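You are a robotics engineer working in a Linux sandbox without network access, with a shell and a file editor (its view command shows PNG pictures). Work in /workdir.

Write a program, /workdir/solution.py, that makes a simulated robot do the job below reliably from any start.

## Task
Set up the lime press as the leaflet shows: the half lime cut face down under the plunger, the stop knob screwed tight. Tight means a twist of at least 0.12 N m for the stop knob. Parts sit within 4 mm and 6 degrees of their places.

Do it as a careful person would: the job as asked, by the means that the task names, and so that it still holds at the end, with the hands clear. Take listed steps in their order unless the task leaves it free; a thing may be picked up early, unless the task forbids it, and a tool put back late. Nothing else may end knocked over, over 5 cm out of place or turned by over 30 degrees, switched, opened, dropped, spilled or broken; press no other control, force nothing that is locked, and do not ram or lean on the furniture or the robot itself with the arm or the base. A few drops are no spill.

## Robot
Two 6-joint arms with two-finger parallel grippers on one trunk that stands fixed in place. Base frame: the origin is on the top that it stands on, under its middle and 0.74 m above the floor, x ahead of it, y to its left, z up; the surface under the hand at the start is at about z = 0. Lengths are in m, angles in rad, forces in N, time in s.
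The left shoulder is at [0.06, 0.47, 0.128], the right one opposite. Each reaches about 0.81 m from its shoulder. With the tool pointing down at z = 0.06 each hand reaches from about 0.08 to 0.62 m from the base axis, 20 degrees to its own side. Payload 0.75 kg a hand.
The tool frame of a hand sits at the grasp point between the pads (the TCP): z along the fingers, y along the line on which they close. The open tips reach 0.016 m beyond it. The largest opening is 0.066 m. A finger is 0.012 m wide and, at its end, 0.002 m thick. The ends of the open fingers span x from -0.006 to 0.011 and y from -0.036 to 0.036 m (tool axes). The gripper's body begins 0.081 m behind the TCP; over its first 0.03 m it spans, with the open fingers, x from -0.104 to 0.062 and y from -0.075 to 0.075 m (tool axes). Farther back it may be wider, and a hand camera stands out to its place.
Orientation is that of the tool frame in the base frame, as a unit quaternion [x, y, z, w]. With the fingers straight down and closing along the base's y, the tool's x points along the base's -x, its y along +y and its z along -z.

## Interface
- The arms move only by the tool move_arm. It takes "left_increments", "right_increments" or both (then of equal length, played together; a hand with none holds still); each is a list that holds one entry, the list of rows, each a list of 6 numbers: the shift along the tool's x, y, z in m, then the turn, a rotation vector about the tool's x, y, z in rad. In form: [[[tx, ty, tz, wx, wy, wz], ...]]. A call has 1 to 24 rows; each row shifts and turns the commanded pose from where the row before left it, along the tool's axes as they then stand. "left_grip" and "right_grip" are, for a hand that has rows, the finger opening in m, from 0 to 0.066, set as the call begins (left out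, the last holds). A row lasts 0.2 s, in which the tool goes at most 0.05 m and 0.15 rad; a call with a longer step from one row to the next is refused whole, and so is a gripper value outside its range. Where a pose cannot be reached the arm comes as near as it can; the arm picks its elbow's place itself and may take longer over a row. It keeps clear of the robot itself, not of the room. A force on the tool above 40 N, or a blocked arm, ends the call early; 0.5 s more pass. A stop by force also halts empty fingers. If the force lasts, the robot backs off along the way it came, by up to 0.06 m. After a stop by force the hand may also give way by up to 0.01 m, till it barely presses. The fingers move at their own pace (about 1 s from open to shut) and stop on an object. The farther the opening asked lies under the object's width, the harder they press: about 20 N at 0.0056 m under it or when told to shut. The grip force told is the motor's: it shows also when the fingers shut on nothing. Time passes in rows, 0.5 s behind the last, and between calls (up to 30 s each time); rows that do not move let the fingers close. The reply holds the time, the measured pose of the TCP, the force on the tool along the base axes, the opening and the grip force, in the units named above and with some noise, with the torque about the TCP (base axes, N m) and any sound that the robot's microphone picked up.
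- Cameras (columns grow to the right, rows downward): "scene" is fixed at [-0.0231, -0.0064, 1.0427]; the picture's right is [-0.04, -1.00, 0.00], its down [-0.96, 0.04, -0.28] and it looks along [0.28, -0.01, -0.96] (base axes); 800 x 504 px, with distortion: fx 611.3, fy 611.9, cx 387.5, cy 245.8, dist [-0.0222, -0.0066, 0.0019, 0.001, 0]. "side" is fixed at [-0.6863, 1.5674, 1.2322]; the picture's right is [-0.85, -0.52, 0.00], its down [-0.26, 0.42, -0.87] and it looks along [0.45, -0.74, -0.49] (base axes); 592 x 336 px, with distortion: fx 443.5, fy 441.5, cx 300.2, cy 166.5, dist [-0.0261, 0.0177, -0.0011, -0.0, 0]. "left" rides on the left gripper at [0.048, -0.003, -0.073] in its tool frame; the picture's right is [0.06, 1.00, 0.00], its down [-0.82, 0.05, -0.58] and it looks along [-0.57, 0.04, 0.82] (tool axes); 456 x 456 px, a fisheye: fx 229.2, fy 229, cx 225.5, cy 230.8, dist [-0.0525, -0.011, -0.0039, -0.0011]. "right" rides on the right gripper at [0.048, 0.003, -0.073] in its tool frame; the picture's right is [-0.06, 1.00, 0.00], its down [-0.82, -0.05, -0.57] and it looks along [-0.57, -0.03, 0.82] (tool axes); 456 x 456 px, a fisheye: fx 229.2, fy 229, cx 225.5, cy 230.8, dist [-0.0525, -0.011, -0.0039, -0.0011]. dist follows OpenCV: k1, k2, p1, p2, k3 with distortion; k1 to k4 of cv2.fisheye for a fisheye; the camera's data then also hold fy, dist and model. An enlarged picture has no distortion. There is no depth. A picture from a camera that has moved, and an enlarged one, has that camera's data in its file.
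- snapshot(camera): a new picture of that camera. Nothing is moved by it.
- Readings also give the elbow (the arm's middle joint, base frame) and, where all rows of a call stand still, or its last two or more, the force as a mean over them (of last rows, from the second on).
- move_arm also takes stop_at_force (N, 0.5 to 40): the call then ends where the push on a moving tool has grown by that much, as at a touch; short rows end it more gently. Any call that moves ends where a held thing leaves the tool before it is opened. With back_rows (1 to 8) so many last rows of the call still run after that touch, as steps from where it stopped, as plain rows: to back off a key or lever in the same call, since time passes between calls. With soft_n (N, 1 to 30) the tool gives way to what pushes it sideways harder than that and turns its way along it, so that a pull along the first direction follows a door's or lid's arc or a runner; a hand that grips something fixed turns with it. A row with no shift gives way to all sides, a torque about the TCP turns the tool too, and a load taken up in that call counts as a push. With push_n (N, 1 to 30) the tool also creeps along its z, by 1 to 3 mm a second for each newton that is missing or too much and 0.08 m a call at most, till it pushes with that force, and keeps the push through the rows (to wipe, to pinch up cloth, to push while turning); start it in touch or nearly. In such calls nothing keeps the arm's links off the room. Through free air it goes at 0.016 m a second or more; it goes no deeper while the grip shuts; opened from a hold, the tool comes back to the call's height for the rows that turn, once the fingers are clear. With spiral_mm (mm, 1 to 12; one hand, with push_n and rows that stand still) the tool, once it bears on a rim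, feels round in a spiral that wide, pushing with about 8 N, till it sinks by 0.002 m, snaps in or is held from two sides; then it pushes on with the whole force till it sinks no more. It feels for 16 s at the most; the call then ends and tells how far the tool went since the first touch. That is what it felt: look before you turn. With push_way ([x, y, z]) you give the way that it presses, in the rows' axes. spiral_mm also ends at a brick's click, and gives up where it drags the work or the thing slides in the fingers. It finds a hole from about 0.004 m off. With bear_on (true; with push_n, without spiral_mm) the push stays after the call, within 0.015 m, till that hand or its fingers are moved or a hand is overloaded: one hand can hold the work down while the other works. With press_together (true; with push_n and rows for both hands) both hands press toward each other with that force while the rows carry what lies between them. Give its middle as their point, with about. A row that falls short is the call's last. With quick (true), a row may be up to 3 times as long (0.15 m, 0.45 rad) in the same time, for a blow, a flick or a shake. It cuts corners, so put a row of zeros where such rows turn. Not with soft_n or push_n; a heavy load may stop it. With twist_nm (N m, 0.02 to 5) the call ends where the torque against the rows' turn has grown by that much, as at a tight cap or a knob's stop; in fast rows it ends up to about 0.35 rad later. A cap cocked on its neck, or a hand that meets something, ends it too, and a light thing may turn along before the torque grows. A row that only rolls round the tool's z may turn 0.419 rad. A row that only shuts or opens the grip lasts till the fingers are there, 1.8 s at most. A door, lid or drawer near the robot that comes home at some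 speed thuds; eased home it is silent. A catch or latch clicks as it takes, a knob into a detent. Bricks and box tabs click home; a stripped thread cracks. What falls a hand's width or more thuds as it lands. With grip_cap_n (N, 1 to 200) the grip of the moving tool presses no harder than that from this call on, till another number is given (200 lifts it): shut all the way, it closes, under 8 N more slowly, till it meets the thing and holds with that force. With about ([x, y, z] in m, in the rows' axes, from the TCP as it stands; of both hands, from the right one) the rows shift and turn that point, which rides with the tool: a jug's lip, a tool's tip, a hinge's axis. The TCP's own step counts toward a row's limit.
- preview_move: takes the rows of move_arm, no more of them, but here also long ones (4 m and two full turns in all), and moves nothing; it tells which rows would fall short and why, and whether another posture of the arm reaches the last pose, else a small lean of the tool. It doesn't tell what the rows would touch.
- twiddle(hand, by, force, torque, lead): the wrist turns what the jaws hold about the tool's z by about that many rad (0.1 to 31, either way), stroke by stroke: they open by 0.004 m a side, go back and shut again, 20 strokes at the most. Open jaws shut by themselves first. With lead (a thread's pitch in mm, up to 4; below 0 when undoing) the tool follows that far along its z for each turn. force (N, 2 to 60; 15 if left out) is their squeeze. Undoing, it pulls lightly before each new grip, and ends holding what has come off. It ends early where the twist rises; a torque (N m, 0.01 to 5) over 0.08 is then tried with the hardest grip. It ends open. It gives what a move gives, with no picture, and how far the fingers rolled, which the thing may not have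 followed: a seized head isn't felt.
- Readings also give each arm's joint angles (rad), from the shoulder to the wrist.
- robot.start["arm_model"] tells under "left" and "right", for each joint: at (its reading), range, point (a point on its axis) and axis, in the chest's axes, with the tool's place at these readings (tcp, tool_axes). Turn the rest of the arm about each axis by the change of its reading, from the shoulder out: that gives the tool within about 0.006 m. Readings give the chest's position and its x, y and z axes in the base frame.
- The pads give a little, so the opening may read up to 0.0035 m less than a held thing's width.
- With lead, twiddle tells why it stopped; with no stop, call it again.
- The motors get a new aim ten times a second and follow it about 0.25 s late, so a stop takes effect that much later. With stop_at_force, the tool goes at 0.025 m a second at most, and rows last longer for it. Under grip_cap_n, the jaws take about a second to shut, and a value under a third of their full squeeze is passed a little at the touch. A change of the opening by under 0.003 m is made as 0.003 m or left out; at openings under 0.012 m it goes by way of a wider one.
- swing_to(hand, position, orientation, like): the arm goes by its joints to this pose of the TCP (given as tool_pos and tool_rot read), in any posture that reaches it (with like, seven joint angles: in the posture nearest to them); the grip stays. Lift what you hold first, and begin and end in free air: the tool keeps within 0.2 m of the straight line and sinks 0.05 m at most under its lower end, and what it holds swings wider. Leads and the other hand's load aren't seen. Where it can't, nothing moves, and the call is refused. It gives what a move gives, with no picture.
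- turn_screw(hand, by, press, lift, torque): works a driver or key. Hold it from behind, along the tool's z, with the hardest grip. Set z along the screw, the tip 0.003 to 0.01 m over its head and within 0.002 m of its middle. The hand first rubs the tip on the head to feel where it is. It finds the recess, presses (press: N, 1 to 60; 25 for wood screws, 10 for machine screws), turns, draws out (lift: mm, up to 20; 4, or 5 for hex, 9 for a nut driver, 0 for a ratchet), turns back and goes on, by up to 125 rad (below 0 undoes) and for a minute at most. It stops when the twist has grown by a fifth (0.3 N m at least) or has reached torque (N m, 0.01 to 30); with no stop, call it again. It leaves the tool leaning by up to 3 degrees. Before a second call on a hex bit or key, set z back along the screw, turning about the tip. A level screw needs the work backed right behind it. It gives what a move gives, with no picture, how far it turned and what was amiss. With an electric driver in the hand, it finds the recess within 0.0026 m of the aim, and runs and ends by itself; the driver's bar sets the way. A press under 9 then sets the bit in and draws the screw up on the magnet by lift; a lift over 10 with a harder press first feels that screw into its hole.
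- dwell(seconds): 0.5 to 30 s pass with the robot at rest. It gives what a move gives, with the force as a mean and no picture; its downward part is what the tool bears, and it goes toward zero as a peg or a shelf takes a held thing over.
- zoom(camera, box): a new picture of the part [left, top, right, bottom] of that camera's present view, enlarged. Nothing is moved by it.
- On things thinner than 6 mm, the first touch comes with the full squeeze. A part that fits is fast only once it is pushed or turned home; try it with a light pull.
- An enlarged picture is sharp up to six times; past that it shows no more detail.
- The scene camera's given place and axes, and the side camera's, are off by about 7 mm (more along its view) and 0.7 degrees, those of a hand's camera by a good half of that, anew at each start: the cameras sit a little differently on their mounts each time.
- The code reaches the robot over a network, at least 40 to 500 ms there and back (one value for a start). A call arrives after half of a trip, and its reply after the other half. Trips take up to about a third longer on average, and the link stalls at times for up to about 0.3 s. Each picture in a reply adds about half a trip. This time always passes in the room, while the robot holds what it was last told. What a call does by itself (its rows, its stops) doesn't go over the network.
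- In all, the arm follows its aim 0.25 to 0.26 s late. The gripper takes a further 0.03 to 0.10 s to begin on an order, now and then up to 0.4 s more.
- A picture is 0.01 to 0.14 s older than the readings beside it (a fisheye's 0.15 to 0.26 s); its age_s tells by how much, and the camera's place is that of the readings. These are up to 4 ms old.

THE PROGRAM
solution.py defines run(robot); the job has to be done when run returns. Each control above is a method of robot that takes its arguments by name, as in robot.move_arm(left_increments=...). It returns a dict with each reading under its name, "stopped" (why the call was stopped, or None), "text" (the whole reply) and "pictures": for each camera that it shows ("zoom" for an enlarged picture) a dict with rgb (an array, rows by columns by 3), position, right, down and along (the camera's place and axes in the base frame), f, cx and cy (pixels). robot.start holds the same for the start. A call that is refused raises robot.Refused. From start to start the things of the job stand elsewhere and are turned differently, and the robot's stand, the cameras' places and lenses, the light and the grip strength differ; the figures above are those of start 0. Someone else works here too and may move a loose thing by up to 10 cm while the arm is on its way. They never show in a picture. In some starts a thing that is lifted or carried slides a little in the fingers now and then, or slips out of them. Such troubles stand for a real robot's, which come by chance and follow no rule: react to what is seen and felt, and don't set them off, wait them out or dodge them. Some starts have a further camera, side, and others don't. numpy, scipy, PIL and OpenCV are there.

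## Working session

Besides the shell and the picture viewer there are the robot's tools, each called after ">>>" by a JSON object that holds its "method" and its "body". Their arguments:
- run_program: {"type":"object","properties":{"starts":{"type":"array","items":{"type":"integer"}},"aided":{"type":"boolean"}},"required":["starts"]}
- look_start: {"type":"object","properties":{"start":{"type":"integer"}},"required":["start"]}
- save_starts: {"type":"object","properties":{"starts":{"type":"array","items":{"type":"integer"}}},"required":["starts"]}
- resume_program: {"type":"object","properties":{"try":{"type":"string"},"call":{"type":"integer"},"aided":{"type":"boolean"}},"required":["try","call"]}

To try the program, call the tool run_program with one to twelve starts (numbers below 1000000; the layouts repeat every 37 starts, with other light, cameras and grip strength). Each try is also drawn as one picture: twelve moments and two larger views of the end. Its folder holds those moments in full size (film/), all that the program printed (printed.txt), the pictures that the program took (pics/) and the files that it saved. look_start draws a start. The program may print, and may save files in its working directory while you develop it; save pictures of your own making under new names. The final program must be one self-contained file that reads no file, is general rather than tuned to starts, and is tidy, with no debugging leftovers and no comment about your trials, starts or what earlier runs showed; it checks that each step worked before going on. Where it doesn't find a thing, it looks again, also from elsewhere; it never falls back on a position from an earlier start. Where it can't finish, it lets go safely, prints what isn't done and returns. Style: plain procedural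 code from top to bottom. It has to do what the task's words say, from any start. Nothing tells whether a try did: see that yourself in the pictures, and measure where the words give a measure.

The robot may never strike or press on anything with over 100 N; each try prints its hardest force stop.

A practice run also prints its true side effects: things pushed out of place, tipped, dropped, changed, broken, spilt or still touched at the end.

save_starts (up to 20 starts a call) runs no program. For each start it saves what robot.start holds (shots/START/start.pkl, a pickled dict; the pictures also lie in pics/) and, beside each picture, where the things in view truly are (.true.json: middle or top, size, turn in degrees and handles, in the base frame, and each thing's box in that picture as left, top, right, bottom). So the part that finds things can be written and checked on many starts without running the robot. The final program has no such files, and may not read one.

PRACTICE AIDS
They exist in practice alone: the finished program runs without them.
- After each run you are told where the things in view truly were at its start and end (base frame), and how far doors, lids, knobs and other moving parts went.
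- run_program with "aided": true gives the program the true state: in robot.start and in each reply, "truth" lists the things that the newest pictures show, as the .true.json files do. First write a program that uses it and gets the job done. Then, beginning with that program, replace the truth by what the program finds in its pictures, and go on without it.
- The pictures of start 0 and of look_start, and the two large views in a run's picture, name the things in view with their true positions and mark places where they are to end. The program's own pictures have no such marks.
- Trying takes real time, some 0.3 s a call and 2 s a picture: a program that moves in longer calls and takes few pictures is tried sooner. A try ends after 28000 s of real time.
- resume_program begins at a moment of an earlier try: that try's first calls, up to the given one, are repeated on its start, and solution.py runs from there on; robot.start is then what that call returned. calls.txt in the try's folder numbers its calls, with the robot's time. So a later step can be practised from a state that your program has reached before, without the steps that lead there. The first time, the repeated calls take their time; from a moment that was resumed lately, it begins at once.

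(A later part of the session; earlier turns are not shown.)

View /workdir/pics/m0.png

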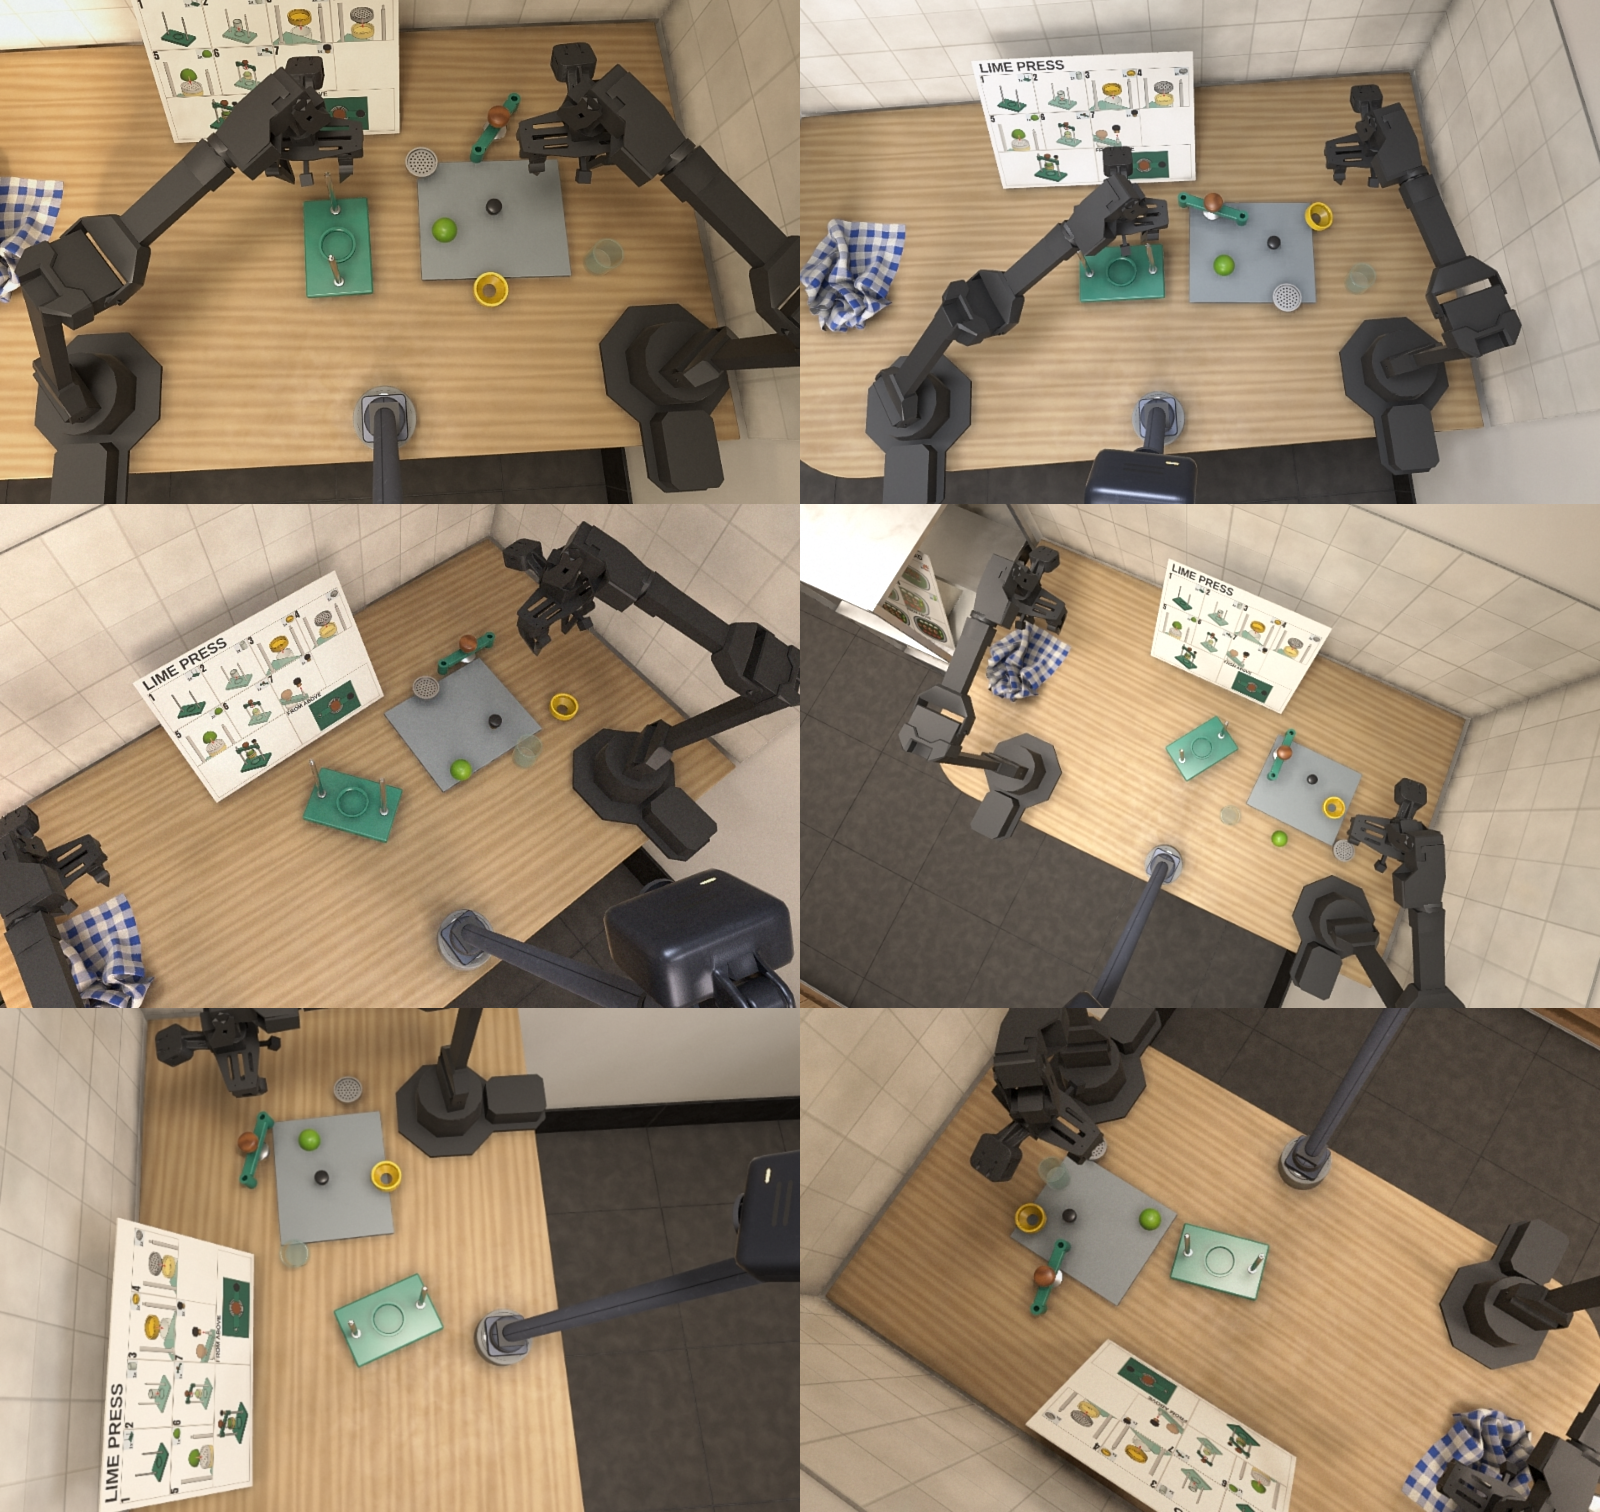

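View /workdir/pics/m6.png

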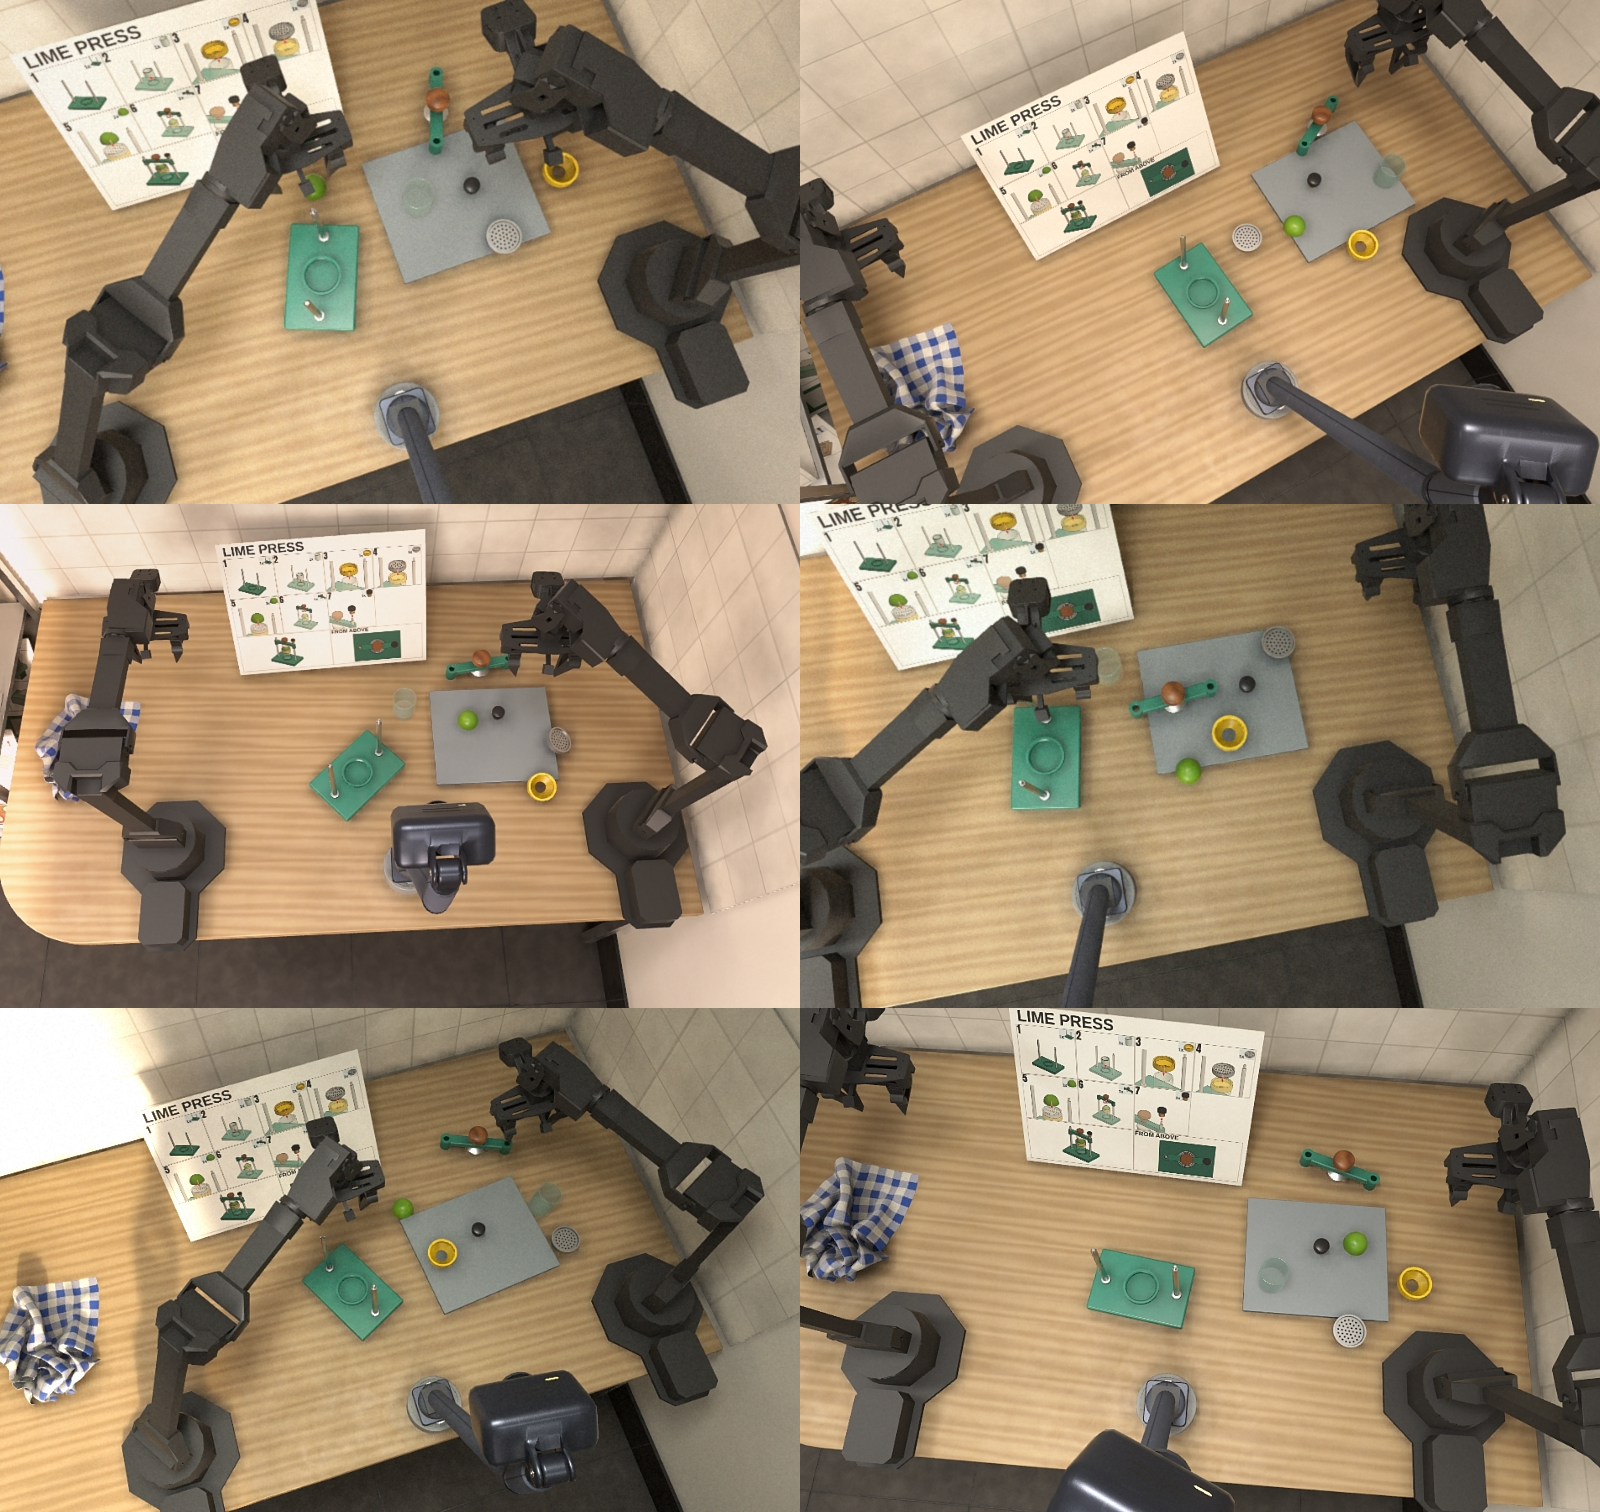

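```bash
cd /workdir; python3 - <<'E'
import json,glob,os
for i in range(37):
    T={}
    for f in glob.glob(f'shots/{i}/pics/*.true.json'):
        for t in json.load(open(f))['things']: T[t['name']]=t
    print(i, os.path.exists(f'shots/{i}/pics/000_side.png'), ' | '.join(f"{n.split()[-1]} {t['centre'][0]:.2f},{t['centre'][1]:.2f},{t['centre'][2]:.3f} y{t['yaw']:.0f} t{t['tilt']}" for n,t in T.items()))
S={}
for i in range(37):
    for f in glob.glob(f'shots/{i}/pics/*.true.json'):
        for t in json.load(open(f))['things']: S.setdefault(t['name'],set()).add(tuple(t['size']))
for k,v in S.items(): print(k,sorted(v))
E
```

```text
0 True base 0.29,0.07,0.092 y-179 t0 | glass 0.24,-0.39,0.030 y170 t0 | collar 0.20,-0.19,0.012 y78 t4 | strainer 0.44,-0.09,0.019 y27 t0 | lime 0.31,-0.12,0.023 y68 t0 | bar 0.51,-0.23,0.037 y-37 t5 | knob 0.35,-0.21,0.024 y38 t0 | board 0.33,-0.21,0.005 y-91 t0 | leaflet 0.61,0.16,0.133 y-90 t0
1 True base 0.30,0.06,0.092 y89 t0 | glass 0.24,-0.42,0.030 y-120 t0 | collar 0.39,-0.36,0.017 y-159 t21 | strainer 0.22,-0.27,0.019 y-7 t0 | lime 0.30,-0.15,0.023 y-85 t0 | bar 0.42,-0.14,0.042 y67 t0 | knob 0.33,-0.26,0.024 y85 t0 | board 0.33,-0.21,0.005 y-95 t0 | leaflet 0.60,0.09,0.133 y-92 t0
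2 True base 0.33,0.01,0.092 y38 t0 | glass 0.21,-0.33,0.030 y121 t0 | collar 0.25,-0.48,0.011 y-99 t0 | strainer 0.46,-0.26,0.019 y-169 t0 | lime 0.27,-0.21,0.023 y-161 t0 | bar 0.48,-0.40,0.032 y88 t0 | knob 0.30,-0.33,0.024 y142 t0 | board 0.35,-0.28,0.005 y-92 t0
3 True base 0.33,0.04,0.092 y-33 t0 | glass 0.19,-0.11,0.030 y7 t0 | collar 0.33,-0.36,0.021 y114 t0 | strainer 0.23,-0.43,0.009 y19 t0 | lime 0.19,-0.26,0.013 y-178 t0 | bar 0.40,-0.17,0.042 y180 t0 | knob 0.37,-0.28,0.024 y54 t0 | board 0.35,-0.27,0.005 y-92 t0
4 True base 0.21,-0.05,0.092 y21 t0 | glass 0.37,-0.18,0.035 y64 t13 | collar 0.19,-0.33,0.021 y-162 t0 | strainer 0.26,-0.52,0.009 y178 t0 | lime 0.34,-0.42,0.023 y-91 t0 | bar 0.45,-0.40,0.036 y-106 t16 | knob 0.32,-0.33,0.024 y-112 t0 | board 0.30,-0.34,0.005 y-87 t0
5 True base 0.26,-0.04,0.092 y107 t0 | glass 0.28,-0.41,0.040 y170 t0 | collar 0.39,-0.40,0.021 y-85 t0 | strainer 0.19,-0.39,0.010 y16 t4 | lime 0.26,-0.20,0.023 y89 t0 | bar 0.46,-0.30,0.040 y11 t6 | knob 0.34,-0.34,0.024 y89 t0 | board 0.33,-0.29,0.005 y-91 t0
6 True base 0.25,0.06,0.092 y-20 t0 | glass 0.32,-0.13,0.040 y-75 t0 | collar 0.30,-0.38,0.011 y-144 t0 | strainer 0.22,-0.24,0.019 y-12 t0 | lime 0.40,0.03,0.013 y65 t0 | bar 0.47,-0.21,0.038 y-19 t4 | knob 0.32,-0.22,0.024 y-144 t0 | leaflet 0.56,0.15,0.133 y-91 t0 | board 0.31,-0.19,0.005 y-89 t0
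7 True base 0.22,0.02,0.092 y-174 t0 | glass 0.26,-0.43,0.040 y-67 t0 | collar 0.15,-0.30,0.012 y-82 t4 | strainer 0.27,-0.11,0.009 y179 t0 | lime 0.25,-0.21,0.023 y117 t0 | bar 0.42,-0.37,0.038 y-61 t5 | knob 0.31,-0.29,0.024 y-59 t0 | board 0.29,-0.32,0.005 y-89 t0
8 True base 0.20,0.10,0.092 y-47 t0 | glass 0.35,-0.01,0.030 y-98 t0 | collar 0.16,-0.29,0.016 y7 t17 | strainer 0.26,-0.34,0.017 y-30 t26 | lime 0.32,-0.15,0.023 y65 t0 | bar 0.45,-0.19,0.032 y-80 t0 | knob 0.33,-0.21,0.024 y11 t0 | board 0.28,-0.20,0.005 y-90 t0 | leaflet 0.56,0.15,0.133 y-87 t0
9 True base 0.24,0.06,0.092 y171 t0 | glass 0.37,-0.06,0.030 y97 t0 | collar 0.22,-0.25,0.021 y90 t0 | strainer 0.36,-0.36,0.019 y17 t0 | lime 0.17,-0.17,0.020 y143 t23 | bar 0.29,-0.17,0.042 y96 t0 | knob 0.30,-0.29,0.024 y90 t0 | leaflet 0.54,0.09,0.133 y-87 t0 | board 0.28,-0.25,0.005 y-90 t0
10 True base 0.26,0.08,0.092 y-152 t0 | glass 0.32,-0.35,0.035 y82 t13 | collar 0.28,-0.11,0.021 y-85 t0 | strainer 0.24,-0.36,0.009 y178 t0 | lime 0.41,-0.07,0.017 y-80 t14 | bar 0.50,-0.27,0.032 y-113 t0 | knob 0.30,-0.20,0.024 y51 t0 | board 0.28,-0.20,0.005 y-84 t0 | leaflet 0.57,0.16,0.133 y-88 t0
11 True base 0.20,0.06,0.092 y-98 t0 | glass 0.23,-0.17,0.040 y101 t0 | collar 0.25,-0.43,0.011 y-112 t0 | strainer 0.15,-0.31,0.010 y-97 t4 | lime 0.32,-0.32,0.023 y-18 t0 | bar 0.46,-0.29,0.032 y72 t0 | knob 0.30,-0.26,0.024 y-154 t0 | board 0.28,-0.25,0.005 y-90 t0 | leaflet 0.53,0.10,0.133 y-93 t0
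12 True base 0.20,0.04,0.092 y134 t0 | glass 0.38,-0.04,0.030 y157 t0 | collar 0.19,-0.23,0.017 y-72 t20 | strainer 0.20,-0.38,0.019 y12 t0 | lime 0.29,-0.16,0.023 y121 t0 | bar 0.43,-0.38,0.038 y10 t4 | knob 0.31,-0.25,0.024 y70 t0 | board 0.30,-0.28,0.005 y-97 t0
13 True base 0.26,0.01,0.092 y-117 t0 | glass 0.35,-0.39,0.040 y90 t0 | collar 0.27,-0.30,0.021 y90 t0 | strainer 0.23,-0.47,0.009 y126 t0 | lime 0.18,-0.23,0.013 y179 t0 | bar 0.47,-0.39,0.032 y-107 t0 | knob 0.36,-0.31,0.024 y-45 t0 | board 0.34,-0.30,0.005 y-90 t0
14 True base 0.26,-0.00,0.092 y-76 t0 | glass 0.13,-0.17,0.030 y-53 t0 | collar 0.47,-0.29,0.011 y37 t0 | strainer 0.26,-0.42,0.009 y22 t0 | lime 0.27,-0.17,0.023 y169 t0 | bar 0.38,-0.31,0.042 y88 t0 | knob 0.30,-0.23,0.024 y120 t0 | board 0.28,-0.25,0.005 y-90 t0 | leaflet 0.54,0.09,0.133 y-82 t0
15 True base 0.25,0.04,0.092 y-6 t0 | glass 0.40,0.02,0.030 y25 t0 | collar 0.24,-0.36,0.021 y2 t0 | strainer 0.21,-0.14,0.019 y-50 t0 | lime 0.38,-0.12,0.023 y47 t0 | bar 0.50,-0.29,0.032 y-95 t0 | knob 0.31,-0.22,0.024 y-78 t0 | board 0.30,-0.23,0.005 y-76 t0 | leaflet 0.57,0.10,0.133 y-84 t0
16 True base 0.27,-0.04,0.092 y111 t0 | glass 0.49,-0.38,0.030 y166 t0 | collar 0.47,-0.30,0.012 y89 t4 | strainer 0.36,-0.40,0.019 y166 t0 | lime 0.22,-0.21,0.020 y69 t23 | bar 0.20,-0.40,0.032 y-91 t0 | knob 0.34,-0.33,0.024 y155 t0 | board 0.34,-0.30,0.005 y-90 t0
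17 True base 0.17,0.07,0.092 y-95 t0 | glass 0.38,-0.17,0.030 y-172 t0 | collar 0.16,-0.10,0.021 y-2 t0 | strainer 0.13,-0.27,0.019 y94 t0 | lime 0.30,-0.00,0.013 y-53 t0 | bar 0.31,-0.32,0.042 y-151 t0 | knob 0.20,-0.23,0.024 y55 t0 | leaflet 0.50,0.17,0.133 y-89 t0 | board 0.23,-0.22,0.005 y-92 t0
18 True base 0.23,0.07,0.092 y-90 t0 | glass 0.20,-0.30,0.040 y-78 t0 | collar 0.19,-0.14,0.021 y153 t0 | strainer 0.12,-0.02,0.009 y70 t0 | lime 0.34,0.02,0.013 y-154 t0 | bar 0.34,-0.21,0.042 y-102 t0 | knob 0.24,-0.24,0.024 y77 t0 | leaflet 0.52,0.14,0.133 y-97 t0 | board 0.24,-0.21,0.005 y-92 t0
19 True base 0.32,0.01,0.092 y166 t0 | glass 0.50,-0.30,0.030 y82 t0 | collar 0.22,-0.45,0.017 y-27 t18 | strainer 0.25,-0.14,0.009 y-40 t0 | lime 0.50,-0.37,0.013 y-13 t0 | bar 0.40,-0.29,0.042 y84 t0 | knob 0.31,-0.26,0.024 y-132 t0 | leaflet 0.60,0.03,0.133 y-88 t0 | board 0.32,-0.31,0.005 y-89 t0
20 True base 0.15,0.09,0.092 y-7 t0 | glass 0.11,-0.17,0.040 y-169 t0 | collar 0.12,-0.30,0.017 y-41 t22 | strainer 0.31,-0.06,0.016 y-62 t22 | lime 0.29,0.03,0.013 y71 t0 | bar 0.27,-0.32,0.042 y89 t0 | knob 0.23,-0.19,0.024 y-175 t0 | leaflet 0.49,0.15,0.133 y-90 t0 | board 0.23,-0.21,0.005 y-75 t0
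21 True base 0.20,-0.03,0.092 y66 t0 | glass 0.25,-0.47,0.030 y-12 t0 | collar 0.38,-0.09,0.011 y120 t0 | strainer 0.45,-0.29,0.009 y54 t0 | lime 0.15,-0.30,0.017 y-56 t14 | bar 0.36,-0.28,0.042 y-89 t0 | knob 0.29,-0.29,0.024 y49 t0 | board 0.28,-0.30,0.005 y-90 t0
22 True base 0.29,0.01,0.092 y-8 t0 | glass 0.41,-0.11,0.030 y-39 t0 | collar 0.35,-0.45,0.016 y-43 t16 | strainer 0.18,-0.21,0.009 y83 t0 | lime 0.23,-0.31,0.013 y178 t0 | bar 0.45,-0.29,0.042 y-84 t0 | knob 0.37,-0.27,0.024 y-84 t0 | leaflet 0.58,0.07,0.133 y-85 t0 | board 0.36,-0.30,0.005 y-89 t0
23 True base 0.28,0.09,0.092 y-44 t0 | glass 0.28,-0.08,0.040 y-86 t0 | collar 0.20,-0.16,0.017 y-158 t21 | strainer 0.39,-0.33,0.017 y-97 t24 | lime 0.22,-0.29,0.023 y-22 t0 | bar 0.50,-0.24,0.032 y102 t0 | knob 0.33,-0.18,0.024 y136 t0 | board 0.32,-0.18,0.005 y-96 t0 | leaflet 0.60,0.17,0.133 y-89 t0
24 True base 0.20,-0.00,0.092 y45 t0 | glass 0.34,-0.17,0.040 y-143 t0 | collar 0.41,-0.30,0.017 y-109 t21 | strainer 0.16,-0.34,0.015 y-52 t18 | lime 0.27,-0.41,0.013 y142 t0 | bar 0.13,-0.20,0.032 y102 t0 | knob 0.33,-0.29,0.024 y-177 t0 | board 0.28,-0.25,0.005 y-90 t0 | leaflet 0.53,0.09,0.133 y-96 t0
25 True base 0.19,0.08,0.092 y-103 t0 | glass 0.33,-0.28,0.040 y-146 t0 | collar 0.35,-0.01,0.011 y-84 t0 | strainer 0.15,-0.21,0.010 y-40 t4 | lime 0.29,-0.36,0.013 y91 t0 | bar 0.43,-0.15,0.038 y-165 t4 | knob 0.32,-0.17,0.024 y89 t0 | leaflet 0.55,0.13,0.133 y-97 t0 | board 0.28,-0.20,0.005 y-90 t0
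26 True base 0.21,-0.07,0.092 y-73 t0 | glass 0.46,-0.40,0.030 y68 t0 | collar 0.40,-0.18,0.011 y-22 t0 | strainer 0.20,-0.53,0.009 y-140 t0 | lime 0.14,-0.25,0.013 y78 t0 | bar 0.38,-0.37,0.042 y-87 t0 | knob 0.32,-0.39,0.024 y-53 t0 | board 0.29,-0.36,0.005 y-87 t0
27 True base 0.16,0.07,0.092 y-55 t0 | glass 0.15,-0.19,0.040 y-16 t0 | collar 0.16,-0.37,0.011 y81 t0 | strainer 0.27,-0.30,0.019 y34 t0 | lime 0.34,-0.02,0.013 y-86 t0 | bar 0.30,-0.10,0.042 y-180 t0 | knob 0.22,-0.17,0.024 y-36 t0 | leaflet 0.49,0.16,0.133 y-86 t0 | board 0.23,-0.20,0.005 y-90 t0
28 True base 0.28,0.00,0.092 y81 t0 | glass 0.35,-0.45,0.036 y20 t16 | collar 0.21,-0.28,0.017 y8 t22 | strainer 0.23,-0.43,0.019 y-13 t0 | lime 0.49,-0.24,0.013 y88 t0 | bar 0.38,-0.25,0.042 y-142 t0 | knob 0.35,-0.34,0.024 y90 t0 | board 0.34,-0.30,0.005 y-90 t0
29 True base 0.24,0.09,0.092 y117 t0 | glass 0.18,-0.11,0.037 y139 t20 | collar 0.23,-0.37,0.011 y-168 t0 | strainer 0.41,0.00,0.009 y104 t0 | lime 0.51,-0.18,0.013 y-121 t0 | bar 0.40,-0.18,0.042 y-84 t0 | knob 0.32,-0.18,0.024 y148 t0 | board 0.32,-0.17,0.005 y-84 t0 | leaflet 0.57,0.13,0.133 y-91 t0
30 True base 0.21,0.10,0.092 y105 t0 | glass 0.28,-0.34,0.030 y-57 t0 | collar 0.22,-0.05,0.021 y26 t0 | strainer 0.14,-0.18,0.016 y1 t21 | lime 0.18,-0.39,0.013 y177 t0 | bar 0.40,-0.13,0.038 y180 t4 | knob 0.25,-0.17,0.024 y61 t0 | board 0.26,-0.18,0.005 y-90 t0 | leaflet 0.51,0.15,0.133 y-87 t0
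31 True base 0.20,0.04,0.092 y49 t0 | glass 0.13,-0.24,0.035 y-3 t15 | collar 0.26,-0.32,0.021 y65 t0 | strainer 0.18,-0.14,0.019 y-135 t0 | lime 0.23,-0.43,0.013 y-70 t0 | bar 0.36,-0.16,0.042 y81 t0 | knob 0.27,-0.22,0.024 y-148 t0 | board 0.27,-0.24,0.005 y-83 t0 | leaflet 0.54,0.11,0.133 y-87 t0
32 True base 0.25,0.01,0.092 y31 t0 | glass 0.25,-0.15,0.036 y176 t19 | collar 0.43,-0.10,0.011 y28 t0 | strainer 0.34,-0.43,0.017 y146 t24 | lime 0.18,-0.15,0.013 y-134 t0 | bar 0.48,-0.29,0.038 y138 t4 | knob 0.37,-0.32,0.024 y-144 t0 | board 0.34,-0.29,0.005 y-88 t0 | leaflet 0.59,0.03,0.133 y-90 t0
33 True base 0.19,0.03,0.092 y-135 t0 | glass 0.14,-0.15,0.030 y72 t0 | collar 0.17,-0.28,0.016 y-59 t16 | strainer 0.30,-0.39,0.019 y-163 t0 | lime 0.35,-0.06,0.013 y-57 t0 | bar 0.43,-0.29,0.040 y-24 t7 | knob 0.27,-0.25,0.024 y36 t0 | board 0.30,-0.27,0.005 y-87 t0 | leaflet 0.55,0.10,0.133 y-90 t0
34 True base 0.29,0.09,0.092 y-86 t0 | glass 0.19,-0.11,0.040 y-76 t0 | collar 0.39,-0.08,0.021 y-158 t0 | strainer 0.26,-0.39,0.009 y163 t0 | lime 0.18,-0.01,0.013 y-14 t0 | bar 0.44,-0.21,0.040 y-2 t6 | knob 0.32,-0.20,0.024 y135 t0 | board 0.31,-0.20,0.005 y-80 t0 | leaflet 0.59,0.17,0.133 y-96 t0
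35 True base 0.29,0.08,0.092 y-92 t0 | glass 0.18,-0.16,0.030 y-65 t0 | collar 0.40,-0.11,0.021 y60 t0 | strainer 0.17,-0.06,0.009 y97 t0 | lime 0.24,-0.33,0.018 y152 t14 | bar 0.48,-0.25,0.038 y5 t4 | knob 0.36,-0.20,0.024 y-112 t0 | board 0.34,-0.18,0.005 y-93 t0 | leaflet 0.58,0.14,0.133 y-90 t0
36 True base 0.27,0.08,0.092 y40 t0 | glass 0.29,-0.28,0.040 y-96 t0 | collar 0.21,-0.18,0.011 y-10 t0 | strainer 0.22,-0.36,0.009 y0 t0 | lime 0.26,-0.07,0.023 y-177 t0 | bar 0.49,-0.20,0.038 y59 t5 | knob 0.36,-0.21,0.024 y-29 t0 | board 0.35,-0.19,0.005 y-91 t0 | leaflet 0.58,0.17,0.133 y-93 t0
lime press base [(0.175, 0.115, 0.183)]
juice glass [(0.052, 0.052, 0.06)]
drip collar [(0.058, 0.058, 0.022)]
pip strainer [(0.058, 0.058, 0.018)]
half lime [(0.045, 0.045, 0.025)]
plunger bar [(0.154, 0.044, 0.064)]
stop knob [(0.028, 0.028, 0.028)]
press board [(0.26, 0.22, 0.01)]
lime press leaflet [(0.42, 0.193, 0.265)]
```

```bash
cd /workdir; cat > solution.py <<'E'
import numpy as np, cv2
def run(robot):
    def z(name, box):
        r = robot.zoom(camera="scene", box=box)
        p = r["pictures"]["zoom"]
        print(name, p["rgb"].shape, {k: v for k, v in p.items() if k != "rgb"}, r["time"])
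        cv2.imwrite(name + ".png", p["rgb"][..., ::-1])
    print(robot.start["text"])
    z("leaf", [205, 0, 475, 185])
    z("leaf1", [210, 10, 345, 100])
    z("leaf2", [330, 20, 470, 110])
    z("leaf3", [210, 70, 350, 165])
    z("leaf4", [325, 85, 465, 180])
    z("base", [270, 225, 410, 330])
    z("bar", [485, 125, 595, 195])
    z("board", [430, 185, 650, 345])
    print(r"done")
E
```

```text
(no output)
```

>>> {"method": "run_program", "body": {"starts": [11], "aided": true}}

```text
start 11: the program crashed; ended at 0 s after 1 calls; force stops 0; side effects: none; picture: runs/003_start11/film.png
truly, at the start (base frame, m): lime press base middle [0.202, 0.063, 0.092], turned -98.0 degrees; juice glass middle [0.234, -0.168, 0.04], turned 101.0 degrees; drip collar middle [0.247, -0.426, 0.011], turned -112.0 degrees; pip strainer middle [0.151, -0.308, 0.01], turned -97.0 degrees; half lime middle [0.316, -0.321, 0.023], turned -18.0 degrees; plunger bar middle [0.464, -0.291, 0.032], turned 72.0 degrees; stop knob middle [0.3, -0.255, 0.024], turned -154.0 degrees; press board middle [0.285, -0.25, 0.005], turned -90.0 degrees; lime press leaflet middle [0.528, 0.098, 0.133], turned -93.0 degrees
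truly, at the end (base frame, m): lime press base middle [0.202, 0.063, 0.092], turned -98.0 degrees; juice glass middle [0.234, -0.168, 0.04], turned 101.0 degrees; drip collar middle [0.247, -0.426, 0.011], turned -112.0 degrees; pip strainer middle [0.151, -0.308, 0.01], turned -97.0 degrees; half lime middle [0.316, -0.321, 0.023], turned -18.0 degrees; plunger bar middle [0.464, -0.291, 0.032], turned 72.0 degrees; stop knob middle [0.3, -0.255, 0.024], turned -154.0 degrees; press board middle [0.285, -0.25, 0.005], turned -90.0 degrees; lime press leaflet middle [0.528, 0.098, 0.133], turned -93.0 degrees
time: 0.0
left_tool_pos: [0.3965, 0.4695, 0.2623]
left_tool_rot: [0.0, 1.0, 0.001, -0.006]
left_force: [-0.1, -0.8, 0.3]
left_ft_torque: [-0.01, 0.02, 0.04]
left_gripper_width: 0.0661
left_gripper_force: 0.0
left_joint angles: [0.003, -0.063, 0.0, 1.531, -0.002, 1.688, 0.002]
left_elbow: [0.1011, 0.47, 0.4311]
right_tool_pos: [0.303, -0.4321, 0.2677]
right_tool_rot: [-0.001, 1.0, -0.001, -0.005]
right_force: [0.5, 0.6, 1.0]
right_ft_torque: [0.01, -0.05, 0.05]
right_gripper_width: 0.0661
right_gripper_force: 0.0
right_joint angles: [0.155, -0.36, 0.0, 1.805, 0.0, 1.707, 0.152]
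right_elbow: [0.0109, -0.4781, 0.4299]
chest position: [-0.0001, 0.0001, 0.1281]
chest axes: [[1.0, 0.0, 0.0], [0.0, 1.0, 0.0], [0.0, 0.0, 1.0]]
Traceback (most recent call last):
  File "solution.py", line 9, in run
    z("leaf", [205, 0, 475, 185])
    ~^^^^^^^^^^^^^^^^^^^^^^^^^^^^
  File "solution.py", line 6, in z
    print(name, p["rgb"].shape, {k: v for k, v in p.items() if k != "rgb"}, r["time"])
                                                                            ~^^^^^^^^
KeyError: 'time'
```

```bash
cd /workdir; sed -i 's/, r\["time"\])/, r.keys())/' solution.py; cat solution.py; ls runs/*
```

```text
import numpy as np, cv2
def run(robot):
    def z(name, box):
        r = robot.zoom(camera="scene", box=box)
        p = r["pictures"]["zoom"]
        print(name, p["rgb"].shape, {k: v for k, v in p.items() if k != "rgb"}, r.keys())
        cv2.imwrite(name + ".png", p["rgb"][..., ::-1])
    print(robot.start["text"])
    z("leaf", [205, 0, 475, 185])
    z("leaf1", [210, 10, 345, 100])
    z("leaf2", [330, 20, 470, 110])
    z("leaf3", [210, 70, 350, 165])
    z("leaf4", [325, 85, 465, 180])
    z("base", [270, 225, 410, 330])
    z("bar", [485, 125, 595, 195])
    z("board", [430, 185, 650, 345])
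    print(r"done")
calls.txt
film
film.png
pics
printed.txt
solution.py
```

>>> {"method": "run_program", "body": {"starts": [11], "aided": true}}

```text
start 11: the program ran to its end; ended at 1 s after 8 calls; force stops 0; side effects: none; picture: runs/004_start11/film.png
truly, at the start (base frame, m): lime press base middle [0.202, 0.063, 0.092], turned -98.0 degrees; juice glass middle [0.234, -0.168, 0.04], turned 101.0 degrees; drip collar middle [0.247, -0.426, 0.011], turned -112.0 degrees; pip strainer middle [0.151, -0.308, 0.01], turned -97.0 degrees; half lime middle [0.316, -0.321, 0.023], turned -18.0 degrees; plunger bar middle [0.464, -0.291, 0.032], turned 72.0 degrees; stop knob middle [0.3, -0.255, 0.024], turned -154.0 degrees; press board middle [0.285, -0.25, 0.005], turned -90.0 degrees; lime press leaflet middle [0.528, 0.098, 0.133], turned -93.0 degrees
truly, at the end (base frame, m): lime press base middle [0.202, 0.063, 0.092], turned -98.0 degrees; juice glass middle [0.234, -0.168, 0.04], turned 101.0 degrees; drip collar middle [0.247, -0.426, 0.011], turned -112.0 degrees; pip strainer middle [0.151, -0.308, 0.01], turned -97.0 degrees; half lime middle [0.316, -0.321, 0.023], turned -18.0 degrees; plunger bar middle [0.464, -0.291, 0.032], turned 72.0 degrees; stop knob middle [0.3, -0.255, 0.024], turned -154.0 degrees; press board middle [0.285, -0.25, 0.005], turned -90.0 degrees; lime press leaflet middle [0.528, 0.098, 0.133], turned -93.0 degrees
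3) {'position': array([-0.0881, -0.0442,  1.0758]), 'right': array([ 0.0738, -0.9973,  0.    ]), 'down': array([-0.9467, -0.0701, -0.3144]), 'along': array([ 0.3135,  0.0232, -0.9493]), 'f': 3401.5, 'cx': 1012.0, 'cy': 1312.5, 'age_s': 0.114} dict_keys(['stopped', 'text', '5.52 times; it has an f, cx and cy of its own', 'truth', 'pictures'])
leaf2 (506, 800, 3) {'position': array([-0.0881, -0.0442,  1.0758]), 'right': array([ 0.0738, -0.9973,  0.    ]), 'down': array([-0.9467, -0.0701, -0.3144]), 'along': array([ 0.3135,  0.0232, -0.9493]), 'f': 3426.8, 'cx': 330.5, 'cy': 1262.2, 'age_s': 0.1} dict_keys(['stopped', 'text', '5.56 times; it has an f, cx and cy of its own', 'truth', 'pictures'])
leaf3 (506, 800, 3) {'position': array([-0.0881, -0.0442,  1.0758]), 'right': array([ 0.0738, -0.9973,  0.    ]), 'down': array([-0.9467, -0.0701, -0.3144]), 'along': array([ 0.3135,  0.0232, -0.9493]), 'f': 3246.2, 'cx': 969.7, 'cy': 931.7, 'age_s': 0.087} dict_keys(['stopped', 'text', '5.27 times; it has an f, cx and cy of its own', 'truth', 'pictures'])
leaf4 (506, 800, 3) {'position': array([-0.0881, -0.0442,  1.0758]), 'right': array([ 0.0738, -0.9973,  0.    ]), 'down': array([-0.9467, -0.0701, -0.3144]), 'along': array([ 0.3135,  0.0232, -0.9493]), 'f': 3263.4, 'cx': 360.4, 'cy': 854.1, 'age_s': 0.073} dict_keys(['stopped', 'text', '5.30 times; it has an f, cx and cy of its own', 'truth', 'pictures'])
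base (506, 800, 3) {'position': array([-0.0881, -0.0442,  1.0758]), 'right': array([ 0.0738, -0.9973,  0.    ]), 'down': array([-0.9467, -0.0701, -0.3144]), 'along': array([ 0.3135,  0.0232, -0.9493]), 'f': 2965.1, 'cx': 629.2, 'cy': 100.5, 'age_s': 0.069} dict_keys(['stopped', 'text', '4.82 times; it has an f, cx and cy of its own', 'truth', 'pictures'])
bar (506, 800, 3) {'position': array([-0.0881, -0.0442,  1.0758]), 'right': array([ 0.0738, -0.9973,  0.    ]), 'down': array([-0.9467, -0.0701, -0.3144]), 'along': array([ 0.3135,  0.0232, -0.9493]), 'f': 4417.5, 'cx': -696.5, 'cy': 869.7, 'age_s': 0.066} dict_keys(['stopped', 'text', '7.17 times; it has an f, cx and cy of its own', 'truth', 'pictures'])
board (506, 800, 3) {'position': array([-0.0881, -0.0442,  1.0758]), 'right': array([ 0.0738, -0.9973,  0.    ]), 'down': array([-0.9467, -0.0701, -0.3144]), 'along': array([ 0.3135,  0.0232, -0.9493]), 'f': 1941.0, 'cx': -82.2, 'cy': 192.9, 'age_s': 0.109} dict_keys(['stopped', 'text', '3.15 times; it has an f, cx and cy of its own', 'truth', 'pictures'])
done
```

```bash
cd /workdir/runs/004_start11; ls . pics; python3 - <<'E'
import cv2, numpy as np
r=lambda n: cv2.imread(n+'.png')
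cv2.imwrite('/workdir/pics/a.png',np.vstack([np.hstack([r('leaf1'),r('leaf2')]),np.hstack([r('leaf3'),r('leaf4')])]))
cv2.imwrite('/workdir/pics/b.png',np.vstack([np.hstack([r('leaf'),r('base')]),np.hstack([r('bar'),r('board')])]))
E
```

```text
.:
bar.png
base.png
board.png
calls.txt
film
film.png
leaf.png
leaf1.png
leaf2.png
leaf3.png
leaf4.png
pics
printed.txt
solution.py

pics:
000_left.json
000_left.png
000_right.json
000_right.png
000_scene.json
000_scene.png
000_side.json
000_side.png
001_zoom.json
001_zoom.png
002_zoom.json
002_zoom.png
003_zoom.json
003_zoom.png
004_zoom.json
004_zoom.png
005_zoom.json
005_zoom.png
006_zoom.json
006_zoom.png
007_zoom.json
007_zoom.png
008_zoom.json
008_zoom.png
```

View /workdir/pics/a.png

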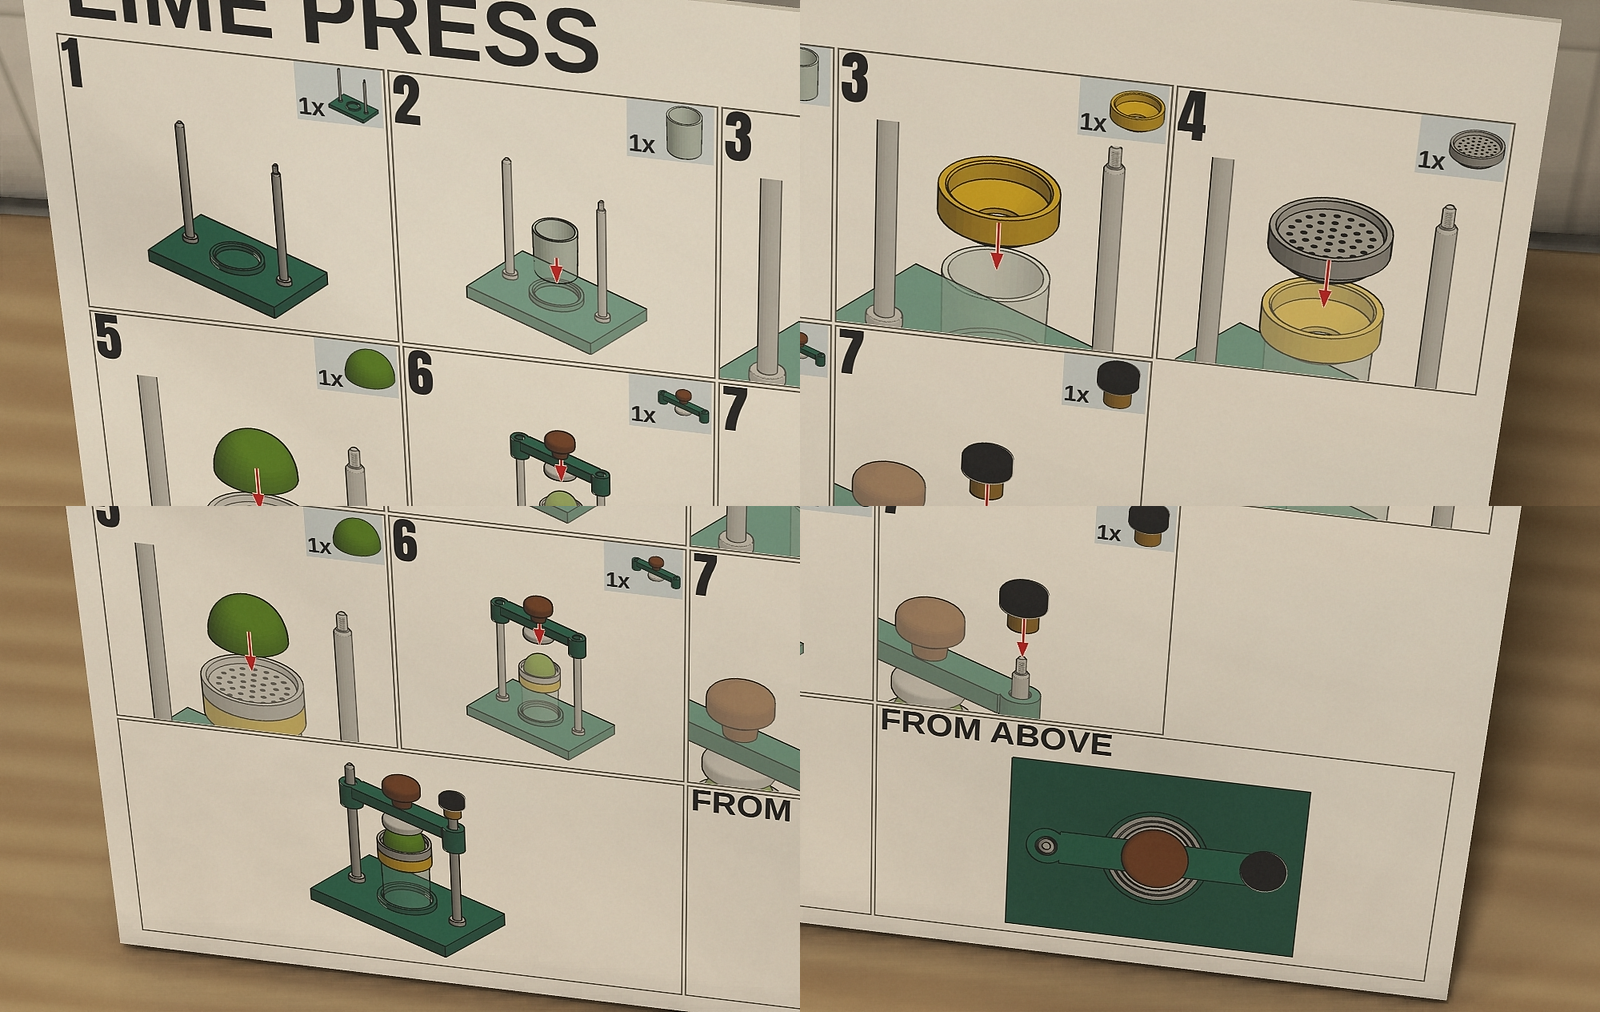

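View /workdir/pics/b.png

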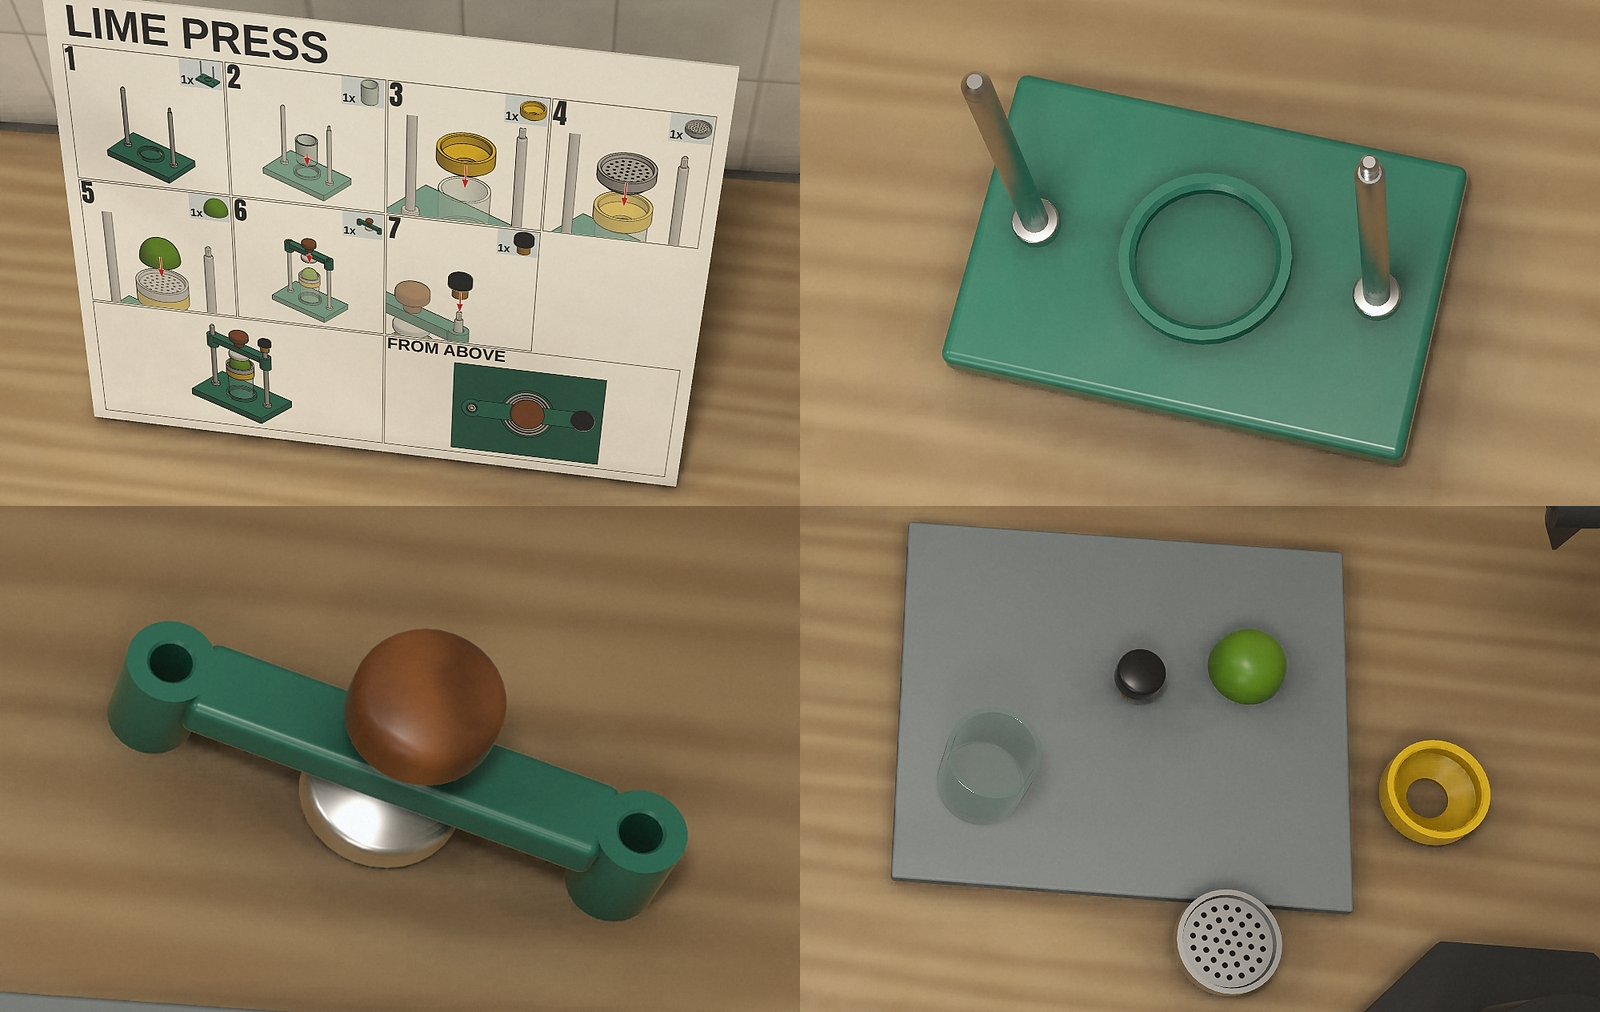

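>>> {"method": "look_start", "body": {"start": 11}}

```text
time: 0.0
left_tool_pos: [0.3965, 0.4695, 0.2623]
left_tool_rot: [0.0, 1.0, 0.001, -0.006]
left_force: [-0.1, -0.8, 0.3]
left_ft_torque: [-0.01, 0.02, 0.04]
left_gripper_width: 0.0661
left_gripper_force: 0.0
left_joint angles: [0.003, -0.063, 0.0, 1.531, -0.002, 1.688, 0.002]
left_elbow: [0.1011, 0.47, 0.4311]
right_tool_pos: [0.303, -0.4321, 0.2677]
right_tool_rot: [-0.001, 1.0, -0.001, -0.005]
right_force: [0.5, 0.6, 1.0]
right_ft_torque: [0.01, -0.05, 0.05]
right_gripper_width: 0.0661
right_gripper_force: 0.0
right_joint angles: [0.155, -0.36, 0.0, 1.805, 0.0, 1.707, 0.152]
right_elbow: [0.0109, -0.4781, 0.4299]
chest position: [-0.0001, 0.0001, 0.1281]
chest axes: [[1.0, 0.0, 0.0], [0.0, 1.0, 0.0], [0.0, 0.0, 1.0]]
pictures: runs/005_start11/pics/000_scene.png, runs/005_start11/pics/000_right.png, runs/005_start11/pics/000_left.png, runs/005_start11/pics/000_side.png
```

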